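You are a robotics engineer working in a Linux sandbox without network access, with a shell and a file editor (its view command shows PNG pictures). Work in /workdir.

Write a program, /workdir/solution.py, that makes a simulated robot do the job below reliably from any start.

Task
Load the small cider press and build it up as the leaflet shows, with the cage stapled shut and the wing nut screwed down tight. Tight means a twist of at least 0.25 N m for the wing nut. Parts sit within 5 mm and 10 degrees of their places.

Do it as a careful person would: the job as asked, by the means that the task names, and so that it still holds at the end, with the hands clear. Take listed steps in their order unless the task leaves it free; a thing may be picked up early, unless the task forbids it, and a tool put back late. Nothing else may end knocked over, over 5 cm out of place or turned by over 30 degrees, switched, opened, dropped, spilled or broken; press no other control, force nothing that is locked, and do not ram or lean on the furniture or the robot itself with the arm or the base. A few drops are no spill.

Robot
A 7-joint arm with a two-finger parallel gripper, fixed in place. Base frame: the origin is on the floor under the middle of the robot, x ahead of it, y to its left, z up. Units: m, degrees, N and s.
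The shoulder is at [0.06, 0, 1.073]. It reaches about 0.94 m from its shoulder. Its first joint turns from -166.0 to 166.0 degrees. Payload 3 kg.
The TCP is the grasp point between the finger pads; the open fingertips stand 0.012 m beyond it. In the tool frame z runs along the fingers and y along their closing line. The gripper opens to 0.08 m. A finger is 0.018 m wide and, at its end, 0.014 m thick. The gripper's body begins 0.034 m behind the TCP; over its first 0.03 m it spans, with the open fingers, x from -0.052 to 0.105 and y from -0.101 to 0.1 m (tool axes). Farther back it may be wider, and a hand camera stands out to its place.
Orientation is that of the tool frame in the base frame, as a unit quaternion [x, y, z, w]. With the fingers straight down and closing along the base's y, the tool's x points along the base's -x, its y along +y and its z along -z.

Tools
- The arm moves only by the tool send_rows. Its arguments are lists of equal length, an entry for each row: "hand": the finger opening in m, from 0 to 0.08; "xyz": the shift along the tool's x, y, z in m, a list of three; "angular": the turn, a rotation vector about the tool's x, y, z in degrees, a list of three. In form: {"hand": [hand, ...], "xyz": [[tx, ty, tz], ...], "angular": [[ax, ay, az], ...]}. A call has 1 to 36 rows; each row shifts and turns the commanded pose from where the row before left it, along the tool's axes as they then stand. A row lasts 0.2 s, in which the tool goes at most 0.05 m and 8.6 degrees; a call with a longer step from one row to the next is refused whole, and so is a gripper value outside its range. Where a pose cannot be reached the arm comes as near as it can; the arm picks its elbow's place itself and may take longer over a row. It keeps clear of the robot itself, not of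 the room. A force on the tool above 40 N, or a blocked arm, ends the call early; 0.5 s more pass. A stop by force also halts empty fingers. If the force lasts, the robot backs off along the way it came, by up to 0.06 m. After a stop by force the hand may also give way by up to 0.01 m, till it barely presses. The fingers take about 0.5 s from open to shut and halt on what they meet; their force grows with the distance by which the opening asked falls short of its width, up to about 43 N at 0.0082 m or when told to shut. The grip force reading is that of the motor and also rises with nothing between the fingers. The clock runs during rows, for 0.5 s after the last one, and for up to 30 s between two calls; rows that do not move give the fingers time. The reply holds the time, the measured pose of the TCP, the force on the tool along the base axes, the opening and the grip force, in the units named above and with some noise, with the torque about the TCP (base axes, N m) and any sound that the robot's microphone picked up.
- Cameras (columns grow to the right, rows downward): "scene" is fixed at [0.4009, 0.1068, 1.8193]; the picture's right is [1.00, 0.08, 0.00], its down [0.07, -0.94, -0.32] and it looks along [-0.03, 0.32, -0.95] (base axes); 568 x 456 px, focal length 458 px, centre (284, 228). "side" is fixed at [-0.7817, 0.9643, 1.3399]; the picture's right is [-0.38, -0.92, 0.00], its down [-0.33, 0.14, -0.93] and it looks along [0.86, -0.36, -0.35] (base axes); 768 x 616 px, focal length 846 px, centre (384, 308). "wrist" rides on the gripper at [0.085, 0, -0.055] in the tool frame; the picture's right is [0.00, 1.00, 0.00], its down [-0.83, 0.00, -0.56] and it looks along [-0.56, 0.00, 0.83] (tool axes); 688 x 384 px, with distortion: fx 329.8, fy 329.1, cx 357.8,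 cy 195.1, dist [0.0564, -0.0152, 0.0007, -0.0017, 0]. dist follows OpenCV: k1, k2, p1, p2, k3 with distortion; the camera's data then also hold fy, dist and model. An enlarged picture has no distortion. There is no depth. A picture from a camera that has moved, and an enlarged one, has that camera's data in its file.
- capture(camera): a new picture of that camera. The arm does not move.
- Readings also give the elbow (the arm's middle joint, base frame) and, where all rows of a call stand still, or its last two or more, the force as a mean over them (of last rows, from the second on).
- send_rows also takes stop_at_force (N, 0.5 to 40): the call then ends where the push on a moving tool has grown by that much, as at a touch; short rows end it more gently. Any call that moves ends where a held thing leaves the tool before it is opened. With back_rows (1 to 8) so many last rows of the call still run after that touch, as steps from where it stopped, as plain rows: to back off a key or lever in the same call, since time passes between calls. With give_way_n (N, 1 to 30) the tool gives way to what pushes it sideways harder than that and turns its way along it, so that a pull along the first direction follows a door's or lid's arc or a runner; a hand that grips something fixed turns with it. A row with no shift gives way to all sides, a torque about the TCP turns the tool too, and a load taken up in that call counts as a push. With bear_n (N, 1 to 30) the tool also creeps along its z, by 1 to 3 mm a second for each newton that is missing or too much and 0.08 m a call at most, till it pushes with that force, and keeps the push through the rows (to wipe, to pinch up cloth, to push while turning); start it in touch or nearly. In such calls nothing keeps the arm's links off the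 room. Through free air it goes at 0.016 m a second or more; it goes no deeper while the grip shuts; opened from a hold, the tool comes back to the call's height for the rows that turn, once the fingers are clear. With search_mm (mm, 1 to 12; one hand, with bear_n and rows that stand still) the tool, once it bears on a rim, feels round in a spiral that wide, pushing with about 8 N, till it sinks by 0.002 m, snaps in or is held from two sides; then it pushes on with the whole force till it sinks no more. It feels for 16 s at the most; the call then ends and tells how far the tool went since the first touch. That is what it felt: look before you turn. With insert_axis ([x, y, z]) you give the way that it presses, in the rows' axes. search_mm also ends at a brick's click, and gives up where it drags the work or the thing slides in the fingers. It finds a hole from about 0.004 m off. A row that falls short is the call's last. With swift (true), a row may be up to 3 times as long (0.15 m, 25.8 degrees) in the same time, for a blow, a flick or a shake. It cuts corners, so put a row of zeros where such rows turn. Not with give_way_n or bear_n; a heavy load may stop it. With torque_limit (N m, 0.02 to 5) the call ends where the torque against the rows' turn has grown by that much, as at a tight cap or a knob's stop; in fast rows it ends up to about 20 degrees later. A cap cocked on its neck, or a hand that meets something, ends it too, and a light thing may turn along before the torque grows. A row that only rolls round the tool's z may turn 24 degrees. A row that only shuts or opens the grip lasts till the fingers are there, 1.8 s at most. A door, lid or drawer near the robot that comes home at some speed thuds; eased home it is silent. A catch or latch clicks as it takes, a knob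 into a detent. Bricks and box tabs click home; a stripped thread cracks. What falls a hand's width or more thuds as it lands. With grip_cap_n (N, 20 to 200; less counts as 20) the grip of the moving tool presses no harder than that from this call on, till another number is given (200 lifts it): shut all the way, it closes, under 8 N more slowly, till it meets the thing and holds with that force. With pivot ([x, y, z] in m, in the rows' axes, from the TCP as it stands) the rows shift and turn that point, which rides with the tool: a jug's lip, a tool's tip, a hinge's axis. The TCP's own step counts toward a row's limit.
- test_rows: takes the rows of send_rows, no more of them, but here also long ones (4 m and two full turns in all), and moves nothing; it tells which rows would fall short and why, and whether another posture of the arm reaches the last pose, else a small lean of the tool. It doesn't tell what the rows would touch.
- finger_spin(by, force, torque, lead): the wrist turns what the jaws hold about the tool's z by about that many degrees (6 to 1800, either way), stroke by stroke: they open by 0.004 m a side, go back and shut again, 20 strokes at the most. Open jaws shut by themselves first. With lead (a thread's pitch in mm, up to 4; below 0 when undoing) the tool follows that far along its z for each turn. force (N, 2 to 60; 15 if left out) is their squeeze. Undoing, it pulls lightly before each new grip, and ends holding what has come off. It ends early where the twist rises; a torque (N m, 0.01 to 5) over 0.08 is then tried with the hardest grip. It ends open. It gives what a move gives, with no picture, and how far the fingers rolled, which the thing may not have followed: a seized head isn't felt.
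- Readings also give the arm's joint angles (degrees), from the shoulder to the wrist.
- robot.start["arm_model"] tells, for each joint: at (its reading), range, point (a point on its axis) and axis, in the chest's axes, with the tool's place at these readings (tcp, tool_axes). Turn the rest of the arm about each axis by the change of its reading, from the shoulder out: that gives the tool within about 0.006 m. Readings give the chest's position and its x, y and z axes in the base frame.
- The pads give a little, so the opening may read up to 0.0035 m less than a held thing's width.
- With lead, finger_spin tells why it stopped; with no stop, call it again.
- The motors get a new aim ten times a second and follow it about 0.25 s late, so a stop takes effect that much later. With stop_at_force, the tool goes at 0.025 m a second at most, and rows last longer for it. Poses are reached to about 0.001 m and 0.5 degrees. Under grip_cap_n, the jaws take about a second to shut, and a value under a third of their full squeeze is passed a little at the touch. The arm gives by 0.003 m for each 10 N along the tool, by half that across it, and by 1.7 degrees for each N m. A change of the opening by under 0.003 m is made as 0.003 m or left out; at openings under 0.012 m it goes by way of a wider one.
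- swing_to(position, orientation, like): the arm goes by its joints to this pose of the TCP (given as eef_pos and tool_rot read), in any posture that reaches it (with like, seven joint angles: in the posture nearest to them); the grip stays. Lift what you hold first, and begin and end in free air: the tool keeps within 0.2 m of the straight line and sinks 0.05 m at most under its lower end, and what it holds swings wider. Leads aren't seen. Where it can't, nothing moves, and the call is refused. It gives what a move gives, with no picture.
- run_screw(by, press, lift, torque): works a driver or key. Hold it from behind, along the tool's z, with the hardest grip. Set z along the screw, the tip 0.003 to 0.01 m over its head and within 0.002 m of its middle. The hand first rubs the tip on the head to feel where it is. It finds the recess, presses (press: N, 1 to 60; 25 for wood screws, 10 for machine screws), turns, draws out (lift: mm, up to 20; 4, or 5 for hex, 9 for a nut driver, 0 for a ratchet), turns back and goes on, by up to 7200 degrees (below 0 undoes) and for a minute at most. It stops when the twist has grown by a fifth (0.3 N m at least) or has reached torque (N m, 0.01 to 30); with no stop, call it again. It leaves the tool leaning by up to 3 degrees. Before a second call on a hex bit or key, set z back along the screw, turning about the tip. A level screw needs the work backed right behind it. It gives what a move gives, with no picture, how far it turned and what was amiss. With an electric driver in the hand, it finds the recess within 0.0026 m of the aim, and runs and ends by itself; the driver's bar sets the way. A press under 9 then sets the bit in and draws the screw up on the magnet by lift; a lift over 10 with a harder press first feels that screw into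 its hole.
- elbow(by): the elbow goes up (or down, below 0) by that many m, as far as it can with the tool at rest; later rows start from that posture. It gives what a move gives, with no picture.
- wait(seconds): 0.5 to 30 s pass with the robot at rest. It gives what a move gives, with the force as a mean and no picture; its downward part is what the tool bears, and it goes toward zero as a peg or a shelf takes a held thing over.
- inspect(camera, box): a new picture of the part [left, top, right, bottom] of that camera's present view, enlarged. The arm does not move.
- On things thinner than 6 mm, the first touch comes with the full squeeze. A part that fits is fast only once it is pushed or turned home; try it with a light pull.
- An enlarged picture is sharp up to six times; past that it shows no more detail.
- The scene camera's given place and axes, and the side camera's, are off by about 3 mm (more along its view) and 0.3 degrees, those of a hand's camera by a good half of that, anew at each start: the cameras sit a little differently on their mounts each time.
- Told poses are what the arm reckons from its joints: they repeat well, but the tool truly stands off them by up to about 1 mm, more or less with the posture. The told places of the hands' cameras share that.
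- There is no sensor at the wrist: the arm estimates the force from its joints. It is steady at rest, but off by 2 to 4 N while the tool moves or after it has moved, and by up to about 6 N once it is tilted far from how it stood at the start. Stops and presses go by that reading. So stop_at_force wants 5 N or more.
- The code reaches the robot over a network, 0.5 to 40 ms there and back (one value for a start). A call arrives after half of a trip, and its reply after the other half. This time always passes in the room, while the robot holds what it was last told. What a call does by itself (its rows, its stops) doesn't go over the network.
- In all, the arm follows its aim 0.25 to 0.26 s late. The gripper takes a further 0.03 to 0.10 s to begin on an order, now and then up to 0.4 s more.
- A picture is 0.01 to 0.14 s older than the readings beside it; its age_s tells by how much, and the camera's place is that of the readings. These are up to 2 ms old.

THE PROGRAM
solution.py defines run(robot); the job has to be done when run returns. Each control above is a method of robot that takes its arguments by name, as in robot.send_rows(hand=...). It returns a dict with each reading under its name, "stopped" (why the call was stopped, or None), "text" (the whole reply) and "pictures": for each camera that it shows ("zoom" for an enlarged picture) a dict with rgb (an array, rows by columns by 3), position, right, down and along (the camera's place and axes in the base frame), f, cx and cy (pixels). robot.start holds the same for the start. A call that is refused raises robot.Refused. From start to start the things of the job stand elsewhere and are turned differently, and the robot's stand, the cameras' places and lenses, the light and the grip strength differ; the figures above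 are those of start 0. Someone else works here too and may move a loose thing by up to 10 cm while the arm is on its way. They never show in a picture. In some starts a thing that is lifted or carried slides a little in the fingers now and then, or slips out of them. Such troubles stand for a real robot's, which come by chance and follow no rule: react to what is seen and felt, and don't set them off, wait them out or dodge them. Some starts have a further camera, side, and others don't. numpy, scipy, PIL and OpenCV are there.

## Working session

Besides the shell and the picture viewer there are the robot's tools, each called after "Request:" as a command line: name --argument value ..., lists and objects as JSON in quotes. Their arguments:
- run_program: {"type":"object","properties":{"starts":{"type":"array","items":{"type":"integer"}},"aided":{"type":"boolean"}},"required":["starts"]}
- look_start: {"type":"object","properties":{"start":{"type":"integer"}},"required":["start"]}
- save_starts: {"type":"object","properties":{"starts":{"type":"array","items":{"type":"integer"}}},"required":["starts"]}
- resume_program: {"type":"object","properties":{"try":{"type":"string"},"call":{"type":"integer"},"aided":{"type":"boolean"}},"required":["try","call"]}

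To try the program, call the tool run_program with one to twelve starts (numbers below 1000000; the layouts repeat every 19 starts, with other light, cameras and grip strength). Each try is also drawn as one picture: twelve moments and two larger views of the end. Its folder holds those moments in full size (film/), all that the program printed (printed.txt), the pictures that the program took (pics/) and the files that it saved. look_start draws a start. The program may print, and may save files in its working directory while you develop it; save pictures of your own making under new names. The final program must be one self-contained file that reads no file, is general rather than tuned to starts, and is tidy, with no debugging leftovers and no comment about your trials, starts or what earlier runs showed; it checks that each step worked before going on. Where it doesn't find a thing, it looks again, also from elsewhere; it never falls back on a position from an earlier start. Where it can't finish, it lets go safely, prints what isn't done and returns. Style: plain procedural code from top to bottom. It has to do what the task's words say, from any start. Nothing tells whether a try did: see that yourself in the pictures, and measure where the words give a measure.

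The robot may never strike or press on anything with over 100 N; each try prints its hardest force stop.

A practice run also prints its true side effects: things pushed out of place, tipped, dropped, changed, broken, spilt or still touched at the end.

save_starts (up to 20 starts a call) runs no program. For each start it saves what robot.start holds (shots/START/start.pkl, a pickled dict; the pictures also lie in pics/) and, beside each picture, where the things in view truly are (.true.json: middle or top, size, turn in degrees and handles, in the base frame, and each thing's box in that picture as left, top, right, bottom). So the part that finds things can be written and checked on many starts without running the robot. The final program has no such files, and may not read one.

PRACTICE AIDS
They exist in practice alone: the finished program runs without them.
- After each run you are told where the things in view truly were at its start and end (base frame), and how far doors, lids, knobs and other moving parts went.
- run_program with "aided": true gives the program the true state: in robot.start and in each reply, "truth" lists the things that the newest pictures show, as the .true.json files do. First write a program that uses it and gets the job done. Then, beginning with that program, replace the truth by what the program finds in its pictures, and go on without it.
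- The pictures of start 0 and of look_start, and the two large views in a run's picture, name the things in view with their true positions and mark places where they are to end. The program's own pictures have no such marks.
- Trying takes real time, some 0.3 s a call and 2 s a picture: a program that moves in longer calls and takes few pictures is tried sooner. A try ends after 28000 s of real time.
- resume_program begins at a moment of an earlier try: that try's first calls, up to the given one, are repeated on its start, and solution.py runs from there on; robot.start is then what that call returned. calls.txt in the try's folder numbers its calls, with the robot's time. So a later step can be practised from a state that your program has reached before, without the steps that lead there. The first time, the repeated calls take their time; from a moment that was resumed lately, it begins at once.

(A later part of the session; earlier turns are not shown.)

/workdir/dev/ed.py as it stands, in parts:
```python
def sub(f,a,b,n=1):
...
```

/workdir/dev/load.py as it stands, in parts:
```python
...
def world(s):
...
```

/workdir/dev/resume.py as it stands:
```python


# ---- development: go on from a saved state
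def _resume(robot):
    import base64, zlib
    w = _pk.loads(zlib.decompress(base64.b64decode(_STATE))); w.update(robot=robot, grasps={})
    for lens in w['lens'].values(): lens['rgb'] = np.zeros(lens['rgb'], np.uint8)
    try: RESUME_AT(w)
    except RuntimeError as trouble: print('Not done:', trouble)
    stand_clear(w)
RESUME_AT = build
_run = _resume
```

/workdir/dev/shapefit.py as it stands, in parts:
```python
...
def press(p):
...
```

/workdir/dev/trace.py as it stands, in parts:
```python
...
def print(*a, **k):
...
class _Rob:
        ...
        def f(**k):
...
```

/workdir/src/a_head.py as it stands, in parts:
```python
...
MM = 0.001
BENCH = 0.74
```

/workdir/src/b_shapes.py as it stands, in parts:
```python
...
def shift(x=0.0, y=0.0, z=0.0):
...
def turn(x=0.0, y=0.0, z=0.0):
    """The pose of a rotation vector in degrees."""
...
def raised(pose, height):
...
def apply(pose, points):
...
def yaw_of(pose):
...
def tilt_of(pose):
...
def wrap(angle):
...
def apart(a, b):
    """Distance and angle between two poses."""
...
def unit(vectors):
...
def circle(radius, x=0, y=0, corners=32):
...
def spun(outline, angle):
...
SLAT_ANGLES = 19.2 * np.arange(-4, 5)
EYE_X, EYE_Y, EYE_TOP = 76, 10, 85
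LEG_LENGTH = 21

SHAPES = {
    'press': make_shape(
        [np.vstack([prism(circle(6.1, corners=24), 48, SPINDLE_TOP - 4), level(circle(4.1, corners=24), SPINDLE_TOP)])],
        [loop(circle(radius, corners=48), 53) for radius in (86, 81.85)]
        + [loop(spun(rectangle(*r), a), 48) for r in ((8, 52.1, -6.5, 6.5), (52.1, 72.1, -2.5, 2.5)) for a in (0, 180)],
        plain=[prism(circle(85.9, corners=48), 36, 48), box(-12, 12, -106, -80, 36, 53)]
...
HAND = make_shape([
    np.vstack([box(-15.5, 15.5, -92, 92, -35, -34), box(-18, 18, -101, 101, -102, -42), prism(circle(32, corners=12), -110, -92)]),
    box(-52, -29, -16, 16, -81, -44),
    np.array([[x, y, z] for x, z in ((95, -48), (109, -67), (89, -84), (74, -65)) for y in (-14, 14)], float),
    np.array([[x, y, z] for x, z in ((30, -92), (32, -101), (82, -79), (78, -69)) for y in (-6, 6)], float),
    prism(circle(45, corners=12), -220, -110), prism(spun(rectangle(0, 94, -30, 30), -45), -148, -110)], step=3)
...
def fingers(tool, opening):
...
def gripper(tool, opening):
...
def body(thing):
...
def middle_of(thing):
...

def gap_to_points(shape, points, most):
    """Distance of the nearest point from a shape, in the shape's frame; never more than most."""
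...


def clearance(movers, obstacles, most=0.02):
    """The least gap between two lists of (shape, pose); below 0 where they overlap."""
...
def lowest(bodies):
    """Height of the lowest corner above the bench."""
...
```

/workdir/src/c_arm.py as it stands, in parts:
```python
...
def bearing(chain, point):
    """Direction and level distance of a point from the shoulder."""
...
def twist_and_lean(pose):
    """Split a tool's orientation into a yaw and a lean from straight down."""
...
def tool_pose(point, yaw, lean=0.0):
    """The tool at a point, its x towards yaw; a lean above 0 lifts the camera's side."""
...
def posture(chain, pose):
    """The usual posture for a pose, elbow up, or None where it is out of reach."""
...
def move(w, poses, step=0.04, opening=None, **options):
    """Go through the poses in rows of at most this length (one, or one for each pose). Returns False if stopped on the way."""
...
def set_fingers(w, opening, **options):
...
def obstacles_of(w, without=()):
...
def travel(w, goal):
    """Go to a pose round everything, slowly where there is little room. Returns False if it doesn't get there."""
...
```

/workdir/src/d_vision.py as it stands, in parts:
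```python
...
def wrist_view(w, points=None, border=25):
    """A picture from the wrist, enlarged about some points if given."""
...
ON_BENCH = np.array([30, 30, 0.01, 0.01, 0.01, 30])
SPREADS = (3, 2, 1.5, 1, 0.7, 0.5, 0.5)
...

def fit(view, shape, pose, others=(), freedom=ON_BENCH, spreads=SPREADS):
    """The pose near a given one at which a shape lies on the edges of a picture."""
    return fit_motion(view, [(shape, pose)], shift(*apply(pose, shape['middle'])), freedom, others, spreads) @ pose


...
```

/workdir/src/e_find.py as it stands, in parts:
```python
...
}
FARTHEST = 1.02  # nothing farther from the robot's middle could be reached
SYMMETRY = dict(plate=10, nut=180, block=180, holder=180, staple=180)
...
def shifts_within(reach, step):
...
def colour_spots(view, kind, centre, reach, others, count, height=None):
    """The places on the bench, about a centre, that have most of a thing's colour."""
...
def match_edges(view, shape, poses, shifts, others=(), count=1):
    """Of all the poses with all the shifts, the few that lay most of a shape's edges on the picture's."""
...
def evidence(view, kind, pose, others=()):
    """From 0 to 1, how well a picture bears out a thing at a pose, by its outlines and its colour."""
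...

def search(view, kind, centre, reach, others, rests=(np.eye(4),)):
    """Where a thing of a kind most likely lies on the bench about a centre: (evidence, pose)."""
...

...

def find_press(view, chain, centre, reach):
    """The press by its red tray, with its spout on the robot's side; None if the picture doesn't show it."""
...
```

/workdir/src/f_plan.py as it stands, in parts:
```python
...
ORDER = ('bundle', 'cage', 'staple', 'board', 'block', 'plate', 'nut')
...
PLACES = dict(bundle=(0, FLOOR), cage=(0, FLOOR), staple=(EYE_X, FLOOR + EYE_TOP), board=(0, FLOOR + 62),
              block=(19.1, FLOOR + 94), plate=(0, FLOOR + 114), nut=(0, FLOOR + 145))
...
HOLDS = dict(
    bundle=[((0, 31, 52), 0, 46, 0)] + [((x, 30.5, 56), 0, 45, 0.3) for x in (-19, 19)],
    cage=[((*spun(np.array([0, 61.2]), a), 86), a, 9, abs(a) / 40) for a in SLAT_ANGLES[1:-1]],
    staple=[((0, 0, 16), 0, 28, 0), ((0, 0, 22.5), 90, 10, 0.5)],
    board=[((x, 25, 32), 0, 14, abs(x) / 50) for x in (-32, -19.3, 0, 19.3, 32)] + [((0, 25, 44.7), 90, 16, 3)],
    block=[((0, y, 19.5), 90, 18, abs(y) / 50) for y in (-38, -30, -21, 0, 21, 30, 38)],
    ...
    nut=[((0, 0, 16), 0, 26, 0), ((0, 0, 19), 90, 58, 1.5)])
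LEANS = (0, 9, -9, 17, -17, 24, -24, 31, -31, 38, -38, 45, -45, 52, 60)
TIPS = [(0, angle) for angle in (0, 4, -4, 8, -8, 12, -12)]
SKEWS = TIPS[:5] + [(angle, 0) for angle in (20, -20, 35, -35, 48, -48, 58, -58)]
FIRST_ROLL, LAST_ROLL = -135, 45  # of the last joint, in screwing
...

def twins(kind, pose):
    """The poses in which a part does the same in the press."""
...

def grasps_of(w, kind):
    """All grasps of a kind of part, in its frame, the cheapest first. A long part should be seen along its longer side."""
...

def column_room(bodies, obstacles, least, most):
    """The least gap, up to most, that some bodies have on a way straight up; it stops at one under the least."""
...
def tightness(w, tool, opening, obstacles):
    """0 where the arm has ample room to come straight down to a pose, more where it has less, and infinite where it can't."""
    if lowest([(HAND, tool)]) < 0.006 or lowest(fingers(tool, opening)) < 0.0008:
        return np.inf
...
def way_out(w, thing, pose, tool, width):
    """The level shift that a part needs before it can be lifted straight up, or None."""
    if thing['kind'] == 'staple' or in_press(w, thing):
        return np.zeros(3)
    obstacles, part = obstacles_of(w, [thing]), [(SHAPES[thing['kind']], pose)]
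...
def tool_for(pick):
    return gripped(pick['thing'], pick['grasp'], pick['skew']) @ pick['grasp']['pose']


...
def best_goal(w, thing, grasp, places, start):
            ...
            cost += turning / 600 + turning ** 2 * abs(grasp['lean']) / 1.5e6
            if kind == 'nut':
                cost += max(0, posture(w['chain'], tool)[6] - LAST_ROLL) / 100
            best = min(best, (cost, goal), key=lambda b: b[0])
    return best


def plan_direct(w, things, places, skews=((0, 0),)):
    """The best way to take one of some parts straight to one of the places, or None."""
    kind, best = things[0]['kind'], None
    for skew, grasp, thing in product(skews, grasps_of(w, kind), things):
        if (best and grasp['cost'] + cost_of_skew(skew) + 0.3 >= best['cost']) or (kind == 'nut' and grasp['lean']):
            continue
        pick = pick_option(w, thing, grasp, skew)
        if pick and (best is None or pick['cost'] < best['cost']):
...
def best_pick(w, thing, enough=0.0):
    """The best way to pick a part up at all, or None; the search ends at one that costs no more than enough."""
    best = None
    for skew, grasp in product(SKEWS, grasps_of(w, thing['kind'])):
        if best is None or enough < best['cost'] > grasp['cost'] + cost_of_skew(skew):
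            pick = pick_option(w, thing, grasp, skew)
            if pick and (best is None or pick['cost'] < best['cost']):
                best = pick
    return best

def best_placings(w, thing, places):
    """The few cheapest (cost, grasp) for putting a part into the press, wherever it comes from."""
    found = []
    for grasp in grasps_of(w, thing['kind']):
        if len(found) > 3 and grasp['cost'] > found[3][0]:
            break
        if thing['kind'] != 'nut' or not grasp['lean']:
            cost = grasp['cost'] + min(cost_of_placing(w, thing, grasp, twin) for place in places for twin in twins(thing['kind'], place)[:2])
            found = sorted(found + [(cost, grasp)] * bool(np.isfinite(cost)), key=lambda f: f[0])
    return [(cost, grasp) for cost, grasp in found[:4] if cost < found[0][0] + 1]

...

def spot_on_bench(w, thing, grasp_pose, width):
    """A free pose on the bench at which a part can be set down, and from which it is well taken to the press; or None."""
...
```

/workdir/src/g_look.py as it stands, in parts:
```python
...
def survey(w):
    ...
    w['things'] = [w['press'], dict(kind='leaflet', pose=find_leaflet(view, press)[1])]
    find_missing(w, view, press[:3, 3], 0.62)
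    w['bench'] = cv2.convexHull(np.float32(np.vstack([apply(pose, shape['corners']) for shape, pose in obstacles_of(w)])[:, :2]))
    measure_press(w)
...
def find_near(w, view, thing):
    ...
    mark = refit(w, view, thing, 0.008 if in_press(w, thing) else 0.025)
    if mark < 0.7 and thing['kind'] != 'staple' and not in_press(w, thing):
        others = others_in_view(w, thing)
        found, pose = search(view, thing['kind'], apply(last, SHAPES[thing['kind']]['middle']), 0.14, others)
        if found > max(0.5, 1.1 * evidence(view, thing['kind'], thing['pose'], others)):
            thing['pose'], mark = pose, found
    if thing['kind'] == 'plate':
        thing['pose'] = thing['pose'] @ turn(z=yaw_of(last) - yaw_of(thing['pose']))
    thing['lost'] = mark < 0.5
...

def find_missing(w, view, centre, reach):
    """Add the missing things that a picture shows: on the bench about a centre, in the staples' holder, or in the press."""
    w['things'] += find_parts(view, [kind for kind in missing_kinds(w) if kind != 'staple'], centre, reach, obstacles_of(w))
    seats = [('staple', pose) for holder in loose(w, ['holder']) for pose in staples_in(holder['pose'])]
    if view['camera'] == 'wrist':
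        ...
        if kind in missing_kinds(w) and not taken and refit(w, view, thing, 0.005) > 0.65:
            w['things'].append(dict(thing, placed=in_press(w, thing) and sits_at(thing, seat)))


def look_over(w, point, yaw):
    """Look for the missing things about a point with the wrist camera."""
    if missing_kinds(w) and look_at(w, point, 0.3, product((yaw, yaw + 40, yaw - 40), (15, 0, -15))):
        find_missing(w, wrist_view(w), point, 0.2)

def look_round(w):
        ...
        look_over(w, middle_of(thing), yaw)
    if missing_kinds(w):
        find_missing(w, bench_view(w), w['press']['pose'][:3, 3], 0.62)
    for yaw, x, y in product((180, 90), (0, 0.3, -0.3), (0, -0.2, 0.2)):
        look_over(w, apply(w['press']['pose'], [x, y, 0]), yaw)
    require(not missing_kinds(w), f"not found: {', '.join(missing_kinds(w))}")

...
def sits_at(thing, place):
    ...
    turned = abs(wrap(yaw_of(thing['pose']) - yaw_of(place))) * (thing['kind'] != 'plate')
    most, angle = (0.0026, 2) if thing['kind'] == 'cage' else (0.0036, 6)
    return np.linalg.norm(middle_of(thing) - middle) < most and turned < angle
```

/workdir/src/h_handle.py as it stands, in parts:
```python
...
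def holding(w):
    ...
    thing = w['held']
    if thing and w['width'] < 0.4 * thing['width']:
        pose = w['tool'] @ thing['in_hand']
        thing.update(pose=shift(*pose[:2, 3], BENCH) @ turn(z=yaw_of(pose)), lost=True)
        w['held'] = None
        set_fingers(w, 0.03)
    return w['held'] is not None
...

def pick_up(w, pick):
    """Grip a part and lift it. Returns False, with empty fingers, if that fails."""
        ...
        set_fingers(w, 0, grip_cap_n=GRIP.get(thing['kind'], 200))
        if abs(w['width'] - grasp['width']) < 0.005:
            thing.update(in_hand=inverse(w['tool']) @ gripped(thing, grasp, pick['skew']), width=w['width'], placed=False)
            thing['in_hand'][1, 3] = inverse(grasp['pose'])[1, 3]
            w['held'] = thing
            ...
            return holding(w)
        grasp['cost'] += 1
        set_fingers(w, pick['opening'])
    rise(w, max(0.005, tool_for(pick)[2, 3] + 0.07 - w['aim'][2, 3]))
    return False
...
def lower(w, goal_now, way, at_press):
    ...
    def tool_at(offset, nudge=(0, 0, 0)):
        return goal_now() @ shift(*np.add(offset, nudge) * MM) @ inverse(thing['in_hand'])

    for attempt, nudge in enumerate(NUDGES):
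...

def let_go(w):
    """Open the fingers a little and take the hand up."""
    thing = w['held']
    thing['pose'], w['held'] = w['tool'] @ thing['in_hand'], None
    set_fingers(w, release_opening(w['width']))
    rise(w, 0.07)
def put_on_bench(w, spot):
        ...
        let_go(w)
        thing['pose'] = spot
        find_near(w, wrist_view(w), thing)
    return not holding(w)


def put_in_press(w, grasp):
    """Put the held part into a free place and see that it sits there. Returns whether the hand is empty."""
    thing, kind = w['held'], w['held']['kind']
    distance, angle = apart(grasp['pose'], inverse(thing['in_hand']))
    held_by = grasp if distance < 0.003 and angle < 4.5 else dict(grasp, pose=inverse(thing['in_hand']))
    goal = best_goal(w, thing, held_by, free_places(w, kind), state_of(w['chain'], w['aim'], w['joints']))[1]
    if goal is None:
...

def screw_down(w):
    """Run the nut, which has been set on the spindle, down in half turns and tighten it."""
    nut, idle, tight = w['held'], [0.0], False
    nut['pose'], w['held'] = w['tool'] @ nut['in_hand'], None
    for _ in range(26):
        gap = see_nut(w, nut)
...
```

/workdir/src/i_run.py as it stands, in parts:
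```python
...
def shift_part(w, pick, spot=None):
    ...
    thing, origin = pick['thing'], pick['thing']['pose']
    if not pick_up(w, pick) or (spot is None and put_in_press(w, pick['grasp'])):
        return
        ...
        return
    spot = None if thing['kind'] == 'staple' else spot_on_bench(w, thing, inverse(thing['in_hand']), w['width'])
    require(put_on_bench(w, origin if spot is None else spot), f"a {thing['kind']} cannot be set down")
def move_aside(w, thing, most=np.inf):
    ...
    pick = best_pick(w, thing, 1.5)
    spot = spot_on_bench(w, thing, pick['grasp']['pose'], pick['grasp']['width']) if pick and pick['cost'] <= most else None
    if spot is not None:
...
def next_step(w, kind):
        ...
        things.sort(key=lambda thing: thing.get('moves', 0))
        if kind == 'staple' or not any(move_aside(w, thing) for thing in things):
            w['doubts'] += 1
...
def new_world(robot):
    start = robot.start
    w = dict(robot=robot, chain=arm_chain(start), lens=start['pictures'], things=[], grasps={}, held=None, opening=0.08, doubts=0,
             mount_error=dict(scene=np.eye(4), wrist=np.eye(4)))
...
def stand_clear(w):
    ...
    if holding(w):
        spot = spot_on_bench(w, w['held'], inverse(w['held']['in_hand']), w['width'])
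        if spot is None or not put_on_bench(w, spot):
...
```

```bash
cd /workdir && python3 - <<'E'
exec(open('dev/ed.py').read())
# ---- shapes: rests
sub('b_shapes.py','''def gap_to_points(''','''def resting(kind, down):
    """The pose of a part that lies on the level 0, with its middle over the origin and a direction of its frame pointing down."""
    down, shape = unit(np.add(down, [1e-6, 0, 0])), SHAPES[kind]
    pose = turn(*unit(np.cross(down, [0, 0, -1])) * np.degrees(np.arccos(-down[2])))
    return shift(*-apply(pose, shape['middle'])[:2], -apply(pose, shape['corners'])[:, 2].min()) @ pose


def down_of(thing):
    return -thing['pose'][2, :3]


def fallen(thing):
    return tilt_of(thing['pose']) > 20


def gap_to_points(''')
sub('b_shapes.py',"LEG_LENGTH = 21\n","LEG_LENGTH = 21\nUPRIGHT = (0, 0, -1)\n")
# ---- vision
sub('d_vision.py','''def fit(view, shape, pose, others=(), freedom=ON_BENCH, spreads=SPREADS):
    """The pose near a given one at which a shape lies on the edges of a picture."""
''','''def fit(view, shape, pose, others=(), freedom=None, spreads=SPREADS):
    """The pose near a given one at which a shape lies on the edges of a picture."""
    if freedom is None:
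        freedom = ON_BENCH + np.array([0, 0, 0.2, 2, 2, 0]) * (shape is SHAPES['nut'] and tilt_of(pose) > 20)
''')
sub('e_find.py',"FARTHEST = ",'''# How a part that has fallen over may lie: the direction of its frame that then points down.
DOWNS = dict(bundle=[(0, -1, 0), (0, 1, 0)], cage=[(0, 1, 0), (0, -1, 0)], staple=[(1, 0, 0), (0, 1, 0)],
             board=[(0, 0, 1), (0, 0.73, 0.68), (0, -0.92, 0.4)], block=[(1, 0, 0), (0, 1, 0)], plate=[(0, 0, 1), (1, 0, 0)],
             nut=[(0.3, 1, 0), (0, 1, 0), (-0.3, 1, 0), (0, 0.67, 0.74)])
FARTHEST = ''')
a=open('src/e_find.py').read();i=a.index('def search(');j=a.index('def find_press(')
open('src/e_find.py','w').write(a[:i]+'''def search(view, kind, centre, reach, others, downs):
    """Where a thing of a kind most likely lies on the bench about a centre, in one of some attitudes: (evidence, pose)."""
    shape = SHAPES[kind]
    shifts = shifts_within(0.45 * shape['radius'] + 0.006, 2.5 * MM)
    best = 0.0, None
    for spot in colour_spots(view, kind, centre, reach, others, 5):
        for down in downs:
            upright = down[2] < -0.9
            turns = np.arange(0, SYMMETRY.get(kind, 360) if upright or kind == 'block' else 360, np.clip(0.4 / shape['radius'], 6, 10))
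            poses = [shift(*spot[:2], BENCH) @ turn(z=angle) @ resting(kind, down) for angle in turns]
            poses = [fit(view, shape, pose, others) for pose in match_edges(view, shape, poses, shifts, others, 3)]
            if kind == 'cage' and upright and poses:
                poses += [fit(view, shape, poses[0] @ turn(z=angle), others) for angle in SLAT_ANGLES[[2, 3, 5, 6]]]
            found = [(evidence(view, kind, pose, others) * (1 if upright else 0.95), pose)
                     for pose in poses if clearance([(shape, pose)], others, 0) > -0.006]
            best = max([best, *found], key=lambda f: f[0])
        if best[0] > 0.6:
            break
    return best


def find_parts(view, kinds, centre, reach, others, least, fallen_too):
    """Find things of these kinds. The surest are taken first, so that they don't distract from the rest."""
    found, missing = [], list(kinds)
    for needed in np.arange(0.5, least - 0.01, -0.1):
        for kind in list(missing):
            downs = [UPRIGHT] * (kind != 'staple') + DOWNS.get(kind, []) * fallen_too
            mark, pose = search(view, kind, centre, reach, others + [body(thing) for thing in found], downs)
            if mark > needed:
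                found.append(dict(kind=kind, pose=pose))
                missing.remove(kind)
    return found


'''+a[j:])
# ---- look
sub('g_look.py',"    find_missing(w, view, press[:3, 3], 0.62)\n","    find_missing(w, view, press[:3, 3], 0.62, 0.3, False)\n")
sub('g_look.py','''    if mark < 0.7 and thing['kind'] != 'staple' and not in_press(w, thing):''','''    if mark < 0.7 and on_bench(w, thing):''')
sub('g_look.py',"0.14, others)\n","0.14, others, [down_of(thing)])\n")
sub('g_look.py','''        thing['pose'] = thing['pose'] @ turn(z=yaw_of(last) - yaw_of(thing['pose']))''','''        thing['pose'] = thing['pose'] @ turn(z=-yaw_of(inverse(last) @ thing['pose']) * (abs(last[2, 2]) > 0.9))''')
sub('g_look.py','''def find_missing(w, view, centre, reach):
    """Add the missing things that a picture shows: on the bench about a centre, in the staples' holder, or in the press."""
    w['things'] += find_parts(view, [kind for kind in missing_kinds(w) if kind != 'staple'], centre, reach, obstacles_of(w))
''','''def find_missing(w, view, centre, reach, least=0.5, fallen_too=True):
    """Add the missing things that a picture shows: on the bench about a centre, in the staples' holder, or in the press."""
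    w['things'] += find_parts(view, [kind for kind in missing_kinds(w) if kind != 'staple'], centre, reach, obstacles_of(w), least, fallen_too)
''')
sub('g_look.py','''            w['things'].append(dict(thing, placed=in_press(w, thing) and sits_at(thing, seat)))
''','''            w['things'].append(dict(thing, placed=in_press(w, thing) and sits_at(thing, seat)))
    if fallen_too:
        w['things'] += find_parts(view, [kind for kind in missing_kinds(w) if kind == 'staple'], centre, reach, obstacles_of(w), least, True)
''')
sub('g_look.py','''def look_over(w, point, yaw):''','''def look_over(w, point, yaw, least=0.5):''')
sub('g_look.py',"find_missing(w, wrist_view(w), point, 0.2)","find_missing(w, wrist_view(w), point, 0.2, least)")
sub('g_look.py','''    if missing_kinds(w):
        find_missing(w, bench_view(w), w['press']['pose'][:3, 3], 0.62)
    for yaw, x, y in product((180, 90), (0, 0.3, -0.3), (0, -0.2, 0.2)):
        look_over(w, apply(w['press']['pose'], [x, y, 0]), yaw)
''','''    for yaw, least in ((180, 0.5), (90, 0.3)):
        if missing_kinds(w):
            find_missing(w, bench_view(w), w['press']['pose'][:3, 3], 0.62, least)
        for x, y in product((0, 0.3, -0.3), (0, -0.2, 0.2)):
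            look_over(w, apply(w['press']['pose'], [x, y, 0]), yaw, least + 0.1 * (least < 0.5))
''')
sub('g_look.py','''    most, angle = (0.0026, 2) if thing['kind'] == 'cage' else (0.0036, 6)
''','''    most, angle = dict(bundle=(0.0055, 6), cage=(0.003, 2)).get(thing['kind'], (0.0036, 6))  # a bundle has yet to be pushed home
''')
# ---- plan
sub('f_plan.py',"LEANS = (",'''# The same for a part that has fallen over: a point between the pads (mm), the line that they close along, and the width (mm).
PINCHES = dict(
    bundle=[],
    cage=[((*spun(np.array([0, 61.2]), a), z), (*spun(np.array([0, 1]), a), 0), 8) for a in SLAT_ANGLES[[0, -1]] for z in (38, 52)],
    staple=[((0, 0, 15), (0, 1, 0), 28), ((0, 4, 18), (1, 0, 0), 10)],
    board=[((x, 30, 6), (0, 1, 0), 47) for x in (-15, 0, 15)] + [((0, 47, 6), (0, 0, 1), 12)],
    block=[((0, y, 10), line, width) for y in (-39, 0, 39) for line, width in (((1, 0, 0), 18), ((0, 0, 1), 20))],
    plate=[((0, 0, 4), (*line, 0), 56) for line in circle(1, corners=12)[:6]] + [((0, 20, 4), (0, 0, 1), 8)],
    nut=[((0, 0, 19), (1, 0, 0), 58)] + [((x, 0, 19), (0, 0, 1), 22) for x in (-23, 23)])
LEANS = (''')
sub('f_plan.py','''def twins(kind, pose):''','''def on_bench(w, thing):
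    return not in_press(w, thing) and (thing['kind'] != 'staple' or fallen(thing))


def twins(kind, pose):''')
a=open('src/f_plan.py').read();i=a.index('def grasps_of(');j=a.index('def column_room(')
open('src/f_plan.py','w').write(a[:i]+'''def upright_grasps(kind):
    """The grasps of a standing part, in its frame. A long part should be seen along its longer side."""
    for (point, yaw, width, cost), flip, lean in product(HOLDS[kind], (0, 180), LEANS):
        pose = tool_pose(np.array(point) * MM, yaw + flip, lean)
        behind = max(0, (pose[:3, 3] - SHAPES[kind]['middle']) @ turn(z=yaw + flip)[:3, 0]) * dict(cage=1, block=0.2).get(kind, 0)
        yield dict(pose=pose, width=width * MM, lean=lean, down=UPRIGHT, later=0, cost=cost + abs(lean) / 70 + 0.15 * (lean < 0) + behind / 0.008)


def bench_room(tool, opening):
    """How much the hand at a pose has to spare above the bench."""
    return min(lowest([(HAND, tool)]) - 0.006, lowest(fingers(tool, opening)) - 0.0008)


def better_attitudes(kind, down):
    """The (cost, down) of the attitudes in which a fallen part is best let go: upright, or tilted so that it comes upright.

    A block on its side has to be stood on end first.
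    """
    if kind == 'staple':
        return []
    middle, corners = SHAPES[kind]['middle'], SHAPES[kind]['corners']
    foot = cv2.convexHull(np.float32(corners[corners[:, 2] < MM, :2]))
    tilted = [(angle / 30, (*np.tan(np.radians(angle)) * side, -1)) for angle in (15, 30, 45, 55, 65) for side in circle(1, corners=12)]
    tilted = [(cost, line) for cost, line in tilted if cv2.pointPolygonTest(foot, middle[:2] + middle[2] * np.array(line[:2]), True) > MM]
    return [(0, UPRIGHT), *tilted] + [(2, (0, side, 0)) for side in (1, -1) if kind == 'block' and abs(down[1]) < 0.5]


def fallen_grasps(kind, down):
    """The grasps of a fallen part, each with the best attitude in which it can be set down again."""
    lying, attitudes = raised(resting(kind, down), BENCH), better_attitudes(kind, down)
    for (point, line, width), flip, lean in product(PINCHES[kind], (1, -1), LEANS):
        point, line = apply(lying, np.array(point) * MM), flip * lying[:3, :3] @ line
        if abs(line[2]) < 0.45:
            tool = tool_pose(point, np.degrees(np.arctan2(line[0], -line[1]))) @ turn(x=-np.degrees(np.arcsin(line[2])))
            tool = tool @ shift(z=min(0, bench_room(tool @ turn(y=lean), width * MM + 0.008) - 0.0008) / -tool[2, 2]) @ turn(y=lean)
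            x, _, z = apply(inverse(tool), point)
            if abs(x) < 0.008 and z < 0.0095:
                pose = inverse(lying) @ tool
                usable = ((cost, new) for cost, new in attitudes if bench_room(raised(resting(kind, new), BENCH) @ pose, width * MM + 0.006) > 0.001)
                later, new = next(usable, (6, down))
                yield dict(pose=pose, width=width * MM, lean=lean, down=new, later=later,
                           cost=abs(lean) / 140 + (180 - tilt_of(pose)) / 60 + np.hypot(x, z) / 0.015)


def grasps_of(w, thing):
    """The grasps of a part as it lies, the cheapest first."""
    kind, key = thing['kind'], (thing['kind'], *down_of(thing).round(1) * fallen(thing))
    if key not in w['grasps']:
        grasps = fallen_grasps(kind, down_of(thing)) if fallen(thing) else upright_grasps(kind)
        grasps = [g for g in grasps if clearance(gripper(g['pose'], g['width'] + 0.005), [(SHAPES[kind], np.eye(4))]) > 0.0004]
        w['grasps'][key] = sorted(grasps, key=lambda grasp: grasp['cost'])
    return w['grasps'][key]


'''+a[j:])
sub('f_plan.py',"    if lowest([(HAND, tool)]) < 0.006 or lowest(fingers(tool, opening)) < 0.0008:","    if bench_room(tool, opening) < 0:")
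sub('f_plan.py',"    if thing['kind'] == 'staple' or in_press(w, thing):\n        return np.zeros(3)","    if not on_bench(w, thing):\n        return np.zeros(3)")
sub('f_plan.py','''    return gripped(pick['thing'], pick['grasp'], pick['skew']) @ pick['grasp']['pose']
''','''    tool = gripped(pick['thing'], pick['grasp'], pick['skew']) @ pick['grasp']['pose']
    return raised(tool, max(0, -bench_room(tool, pick['opening'])))
''')
sub('f_plan.py','''            if kind == 'nut':
                cost += max(0, posture(w['chain'], tool)[6] - LAST_ROLL) / 100
''','')
sub('f_plan.py','''    kind, best = things[0]['kind'], None
    for skew, grasp, thing in product(skews, grasps_of(w, kind), things):
        if (best and grasp['cost'] + cost_of_skew(skew) + 0.3 >= best['cost']) or (kind == 'nut' and grasp['lean']):
            continue
''','''    best, choices = None, [(skew, grasp, thing) for thing in things for skew in skews[:1 if fallen(thing) else None] for grasp in grasps_of(w, thing)]
    for skew, grasp, thing in sorted(choices, key=lambda c: cost_of_skew(c[0]) + c[1]['cost']):
        if best and grasp['cost'] + cost_of_skew(skew) + 0.3 >= best['cost']:
            break
''')
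sub('f_plan.py','''    """The best way to pick a part up at all, or None; the search ends at one that costs no more than enough."""
    best = None
    for skew, grasp in product(SKEWS, grasps_of(w, thing['kind'])):
        if best is None or enough < best['cost'] > grasp['cost'] + cost_of_skew(skew):
            pick = pick_option(w, thing, grasp, skew)
            if pick and (best is None or pick['cost'] < best['cost']):
                best = pick
''','''    """The best way to pick a part up and set it down elsewhere, or None; the search ends at one that costs no more than enough."""
    best = None
    for skew, grasp in product(SKEWS[:1 if fallen(thing) else None], grasps_of(w, thing)):
        if best is None or enough < best['cost'] > grasp['cost'] + grasp['later'] + cost_of_skew(skew):
            pick = pick_option(w, thing, grasp, skew)
            if pick and (best is None or pick['cost'] + grasp['later'] < best['cost']):
                best = dict(pick, cost=pick['cost'] + grasp['later'])
''')
sub('f_plan.py','''    """The few cheapest (cost, grasp) for putting a part into the press, wherever it comes from."""
    found = []
    for grasp in grasps_of(w, thing['kind']):
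        if len(found) > 3 and grasp['cost'] > found[3][0]:
            break
        if thing['kind'] != 'nut' or not grasp['lean']:
            cost = grasp['cost'] + min(cost_of_placing(w, thing, grasp, twin) for place in places for twin in twins(thing['kind'], place)[:2])
            found = sorted(found + [(cost, grasp)] * bool(np.isfinite(cost)), key=lambda f: f[0])
''','''    """The few cheapest (cost, grasp) for putting a part into the press, or for righting it, wherever it comes from."""
    found = []
    for grasp in grasps_of(w, thing):
        if len(found) > 3 and grasp['cost'] > found[3][0]:
            break
        costs = [cost_of_placing(w, thing, grasp, twin) for place in places for twin in twins(thing['kind'], place)[::1 if fallen(thing) else 6]]
        cost = grasp['cost'] + min(costs + [3 + grasp['later']] * (fallen(thing) and grasp['later'] < 6))
        found = sorted(found + [(cost, grasp)] * bool(np.isfinite(cost)), key=lambda f: f[0])
'''.replace("[::1 if fallen(thing) else 6]","[::3 if thing['kind'] in ('plate', 'nut') else 1]"))
a=open('src/f_plan.py').read();i=a.index('def spot_on_bench(')
open('src/f_plan.py','w').write(a[:i]+'''def spot_on_bench(w, thing, grasp):
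    """A free pose on the bench at which a part can be set down by a grasp, and from which it is well taken on; or None."""
    kind, shape, chain = thing['kind'], SHAPES[thing['kind']], w['chain']
    rest = resting(kind, grasp['down'])
    settled = rest if tilt_of(rest) > 70 else resting(kind, UPRIGHT)
    later, obstacles = built_up_to(w, kind), obstacles_of(w, [thing])
    later['things'] = [other for other in later['things'] if other is not thing]
    placings = best_placings(later, dict(kind=kind, pose=settled), free_places(w, kind))
    tool = w['tool'] if thing is w['held'] else thing['pose'] @ grasp['pose']
    yaw = twist_and_lean(tool)[0] - twist_and_lean(rest @ grasp['pose'])[0]
    choices = []
    for point in shifts_within(0.6, 0.035) + w['press']['pose'][:3, 3]:
        radius, from_press = bearing(chain, point)[1], np.linalg.norm(point - w['press']['pose'][:3, 3])
        if 0.42 < radius < 0.76 and from_press > 0.2 and cv2.pointPolygonTest(w['bench'], point[:2], True) > shape['radius'] - 0.02:
            cost = 3 * np.linalg.norm(point[:2] - tool[:2, 3]) + 4 * abs(radius - 0.58)
            choices += [(cost + abs(wrap(angle)) / 200, shift(*point) @ turn(z=yaw + angle)) for angle in range(0, 360, 20)]
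    best = np.inf, None
    for cost, spot in sorted(choices, key=lambda c: c[0]):
        if cost > best[0] - 1:
            break
        if clearance([(shape, spot @ settled)], obstacles, 0.035) >= 0.035:
            cost += tightness(w, spot @ rest @ grasp['pose'], grasp['width'] + 0.006, obstacles)
            if cost < best[0]:
                picks = [(placing - g['cost'], pick_option(later, dict(kind=kind, pose=spot @ settled), g)) for placing, g in placings]
                cost += min([placing + pick['cost'] - placings[0][0] for placing, pick in picks if pick], default=np.inf)
                best = min(best, (cost, spot @ rest), key=lambda c: c[0])
    return best[1]
''')
# ---- handle
sub('h_handle.py','''        if abs(w['width'] - grasp['width']) < 0.005:
            thing.update(in_hand=inverse(w['tool']) @ gripped(thing, grasp, pick['skew']), width=w['width'], placed=False)
''','''        if thing['kind'] == 'block' and w['dropped'] and (w['width'] > 0.0184) != (grasp['width'] > 0.019) and w['width'] > 0.015:
            roll_block(thing)
        elif abs(w['width'] - grasp['width']) < 0.005:
            thing.update(in_hand=inverse(w['tool']) @ gripped(thing, grasp, pick['skew']), grasp=grasp, placed=False)
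''')
sub('h_handle.py','''        grasp['cost'] += 1
        set_fingers(w, pick['opening'])''','''        else:
            grasp['cost'] += 1
        set_fingers(w, pick['opening'])''')
sub('h_handle.py','''def pick_up(w, pick):''','''def roll_block(block):
    """Take a block to lie a quarter turn further round: its 18 and 20 mm sides look alike, but the fingers tell them apart."""
    x, y, z = down_of(block)
    rest = resting('block', (0, np.sign(y), 0) if abs(y) > 0.5 else UPRIGHT if abs(x) > 0.5 else (1, 0, 0))
    angle = yaw_of(block['pose'] @ inverse(rest)) + 90 if abs(y) > 0.5 else yaw_of(block['pose'] @ turn(z=90)) - 90
    block['pose'] = shift(*middle_of(block)[:2], BENCH) @ turn(z=angle) @ rest


def pick_up(w, pick):''')
sub('h_handle.py','''    if thing and w['width'] < 0.4 * thing['width']:
        pose = w['tool'] @ thing['in_hand']
        thing.update(pose=shift(*pose[:2, 3], BENCH) @ turn(z=yaw_of(pose)), lost=True)
        w['held'] = None
''','''    if thing and w['width'] < 0.4 * thing['grasp']['width']:
        pose = w['tool'] @ thing['in_hand']
        thing.update(pose=shift(*pose[:2, 3], BENCH) @ turn(z=yaw_of(pose)), lost=True)
        w.update(held=None, dropped=True)
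''')
sub('h_handle.py','''        return goal_now() @ shift(*np.add(offset, nudge) * MM) @ inverse(thing['in_hand'])
''','''        goal = goal_now()
        return shift(*turn(z=yaw_of(goal))[:3, :3] @ np.add(offset, nudge) * MM) @ goal @ inverse(thing['in_hand'])
''')
sub('h_handle.py','''        thing['pose'] = spot
        find_near(w, wrist_view(w), thing)
''','''        thing.update(pose=spot, lost=5 < tilt_of(spot) < 70)
        if not thing['lost']:
            find_near(w, wrist_view(w), thing)
''')
sub('h_handle.py','''def put_in_press(w, grasp):
    """Put the held part into a free place and see that it sits there. Returns whether the hand is empty."""
    thing, kind = w['held'], w['held']['kind']
''','''def present_grasp(w):
    return dict(w['held']['grasp'], pose=inverse(w['held']['in_hand']))


def put_in_press(w):
    """Put the held part into a free place and see that it sits there. Returns whether the hand is empty."""
    thing, kind, grasp = w['held'], w['held']['kind'], w['held']['grasp']
''')
sub('h_handle.py',"else dict(grasp, pose=inverse(thing['in_hand']))\n    goal","else present_grasp(w)\n    goal")
sub('h_handle.py','''    if kind == 'nut':
        screw_down(w)
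        return True
    let_go(w)
''','''    let_go(w)
    if kind == 'nut':
        screw_down(w, thing)
        return True
''')
sub('h_handle.py','''def screw_down(w):
    """Run the nut, which has been set on the spindle, down in half turns and tighten it."""
    nut, idle, tight = w['held'], [0.0], False
    nut['pose'], w['held'] = w['tool'] @ nut['in_hand'], None
''','''def screw_down(w, nut):
    """Run the nut, which has been set on the spindle, down in half turns and tighten it."""
    point, idle, tight = apply(w['press']['pose'], [0, 0, (PLACES['nut'][1] + 16) * MM]), [0.0], False
    tool = tool_pose(point, bearing(w['chain'], point)[0] + 225)
    require(travel(w, raised(tool, 0.05)), 'the wing nut cannot be reached')
    set_fingers(w, 0.068)
    move(w, [tool], 0.008, stop_at_force=12)
''')
# ---- run
sub('i_run.py',"put_in_press(w, pick['grasp'])","put_in_press(w)")
sub('i_run.py',"    spot = None if thing['kind'] == 'staple' else spot_on_bench(w, thing, inverse(thing['in_hand']), w['width'])","    spot = spot_on_bench(w, thing, present_grasp(w)) if on_bench(w, thing) or thing['kind'] != 'staple' else None")
sub('i_run.py',"spot_on_bench(w, thing, pick['grasp']['pose'], pick['grasp']['width'])","spot_on_bench(w, thing, pick['grasp'])")
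sub('i_run.py',"spot_on_bench(w, w['held'], inverse(w['held']['in_hand']), w['width'])","spot_on_bench(w, w['held'], present_grasp(w))")
sub('i_run.py',"        if kind == 'staple' or not any(move_aside(w, thing) for thing in things):","        if not any(move_aside(w, thing) for thing in things if kind != 'staple' or fallen(thing)):")
sub('i_run.py',"doubts=0,","doubts=0, dropped=False,")
E
sed -i "s/w.update(robot=robot, grasps={})/w.update(robot=robot, grasps={}, doubts=0, dropped=True)/" dev/resume.py
cat > dev/t20.py <<'E'
exec(open('/workdir/dev/load.py').read())
import time
np.set_printoptions(precision=2,suppress=True,linewidth=200)
w=world(0)
for kind in ORDER:
    for down in DOWNS[kind]:
        t0=time.time();G=grasps_of(w,dict(kind=kind,pose=resting(kind,down)))
        b=sorted(G,key=lambda g:g['later']+g['cost'])[:2]
        print(kind,down,len(G),f'{time.time()-t0:.1f}s',[(round(g['later'],1),np.round(unit(np.array(g['down'],float)),1).tolist(),g['lean'],round(180-tilt_of(g['pose'])),round(g['width']*1000),round(g['cost'],1)) for g in b],'min inpart',round(min([180-tilt_of(g['pose']) for g in G],default=-1)))
E
python3 dev/t20.py | sed 's/np.float64//g'
```

```text
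bundle (0, -1, 0) 0 0.0s [] min inpart -1
bundle (0, 1, 0) 0 0.0s [] min inpart -1
cage (0, 1, 0) 86 0.2s [(0, [0.0, 0.0, -1.0], -38, 52, 8, (1.1)), (0, [0.0, 0.0, -1.0], -38, 52, 8, (1.1))] min inpart 52
cage (0, -1, 0) 0 0.2s [] min inpart -1
staple (1, 0, 0) 18 0.0s [(6, [1.0, -0.0, -0.0], 45, 45, 28, (1.7)), (6, [1.0, -0.0, -0.0], 38, 52, 28, (1.8))] min inpart 45
staple (0, 1, 0) 22 0.0s [(6, [0.0, 1.0, -0.0], 45, 45, 10, (1.4)), (6, [0.0, 1.0, -0.0], 38, 52, 10, (1.5))] min inpart 45
board (0, 0, 1) 76 0.4s [(1.8, [0.8, 0.0, -0.6], -38, 142, 47, (2.6)), (1.8, [-0.8, 0.0, -0.6], -38, 142, 47, (2.6))] min inpart 128
board (0, 0.73, 0.68) 0 0.0s [] min inpart -1
board (0, -0.92, 0.4) 30 0.1s [(1.8, [-0.4, -0.7, -0.6], 0, 90, 12, (1.5)), (1.8, [-0.4, -0.7, -0.6], 0, 90, 12, (1.5))] min inpart 90
block (1, 0, 0) 62 0.3s [(1.5, [0.4, 0.6, -0.7], 17, 90, 20, (2.0)), (1.5, [0.4, 0.6, -0.7], -17, 90, 20, (2.0))] min inpart 90
block (0, 1, 0) 80 0.5s [(0.5, [0.2, 0.1, -1.0], 60, 30, 18, (0.9)), (0.5, [0.1, 0.2, -1.0], 60, 30, 18, (0.9))] min inpart 30
plate (0, 0, 1) 156 1.0s [(6, [0.0, -0.0, 1.0], 45, 135, 56, (2.6)), (6, [0.0, -0.0, 1.0], 45, 135, 56, (2.6))] min inpart 128
plate (1, 0, 0) 28 0.3s [(1.0, [0.5, 0.0, -0.9], 52, 38, 56, (1.0)), (1.0, [0.5, 0.0, -0.9], 60, 30, 56, (1.1))] min inpart 30
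nut (0.3, 1, 0) 7 0.1s [(6, [0.3, 1.0, -0.0], 9, 90, 22, (1.6)), (6, [0.3, 1.0, -0.0], -9, 90, 22, (1.6))] min inpart 90
nut (0, 1, 0) 42 0.2s [(0.5, [0.1, 0.2, -1.0], 45, 45, 58, (1.2)), (0.5, [0.1, 0.2, -1.0], -31, 59, 58, (1.4))] min inpart 38
nut (-0.3, 1, 0) 7 0.1s [(6, [-0.3, 1.0, -0.0], -9, 90, 22, (1.6)), (6, [-0.3, 1.0, -0.0], 9, 90, 22, (1.6))] min inpart 90
nut (0, 0.67, 0.74) 22 0.1s [(6, [0.0, 0.7, 0.7], 45, 93, 58, (2.2)), (6, [0.0, 0.7, 0.7], 38, 100, 58, (2.3))] min inpart 93
```

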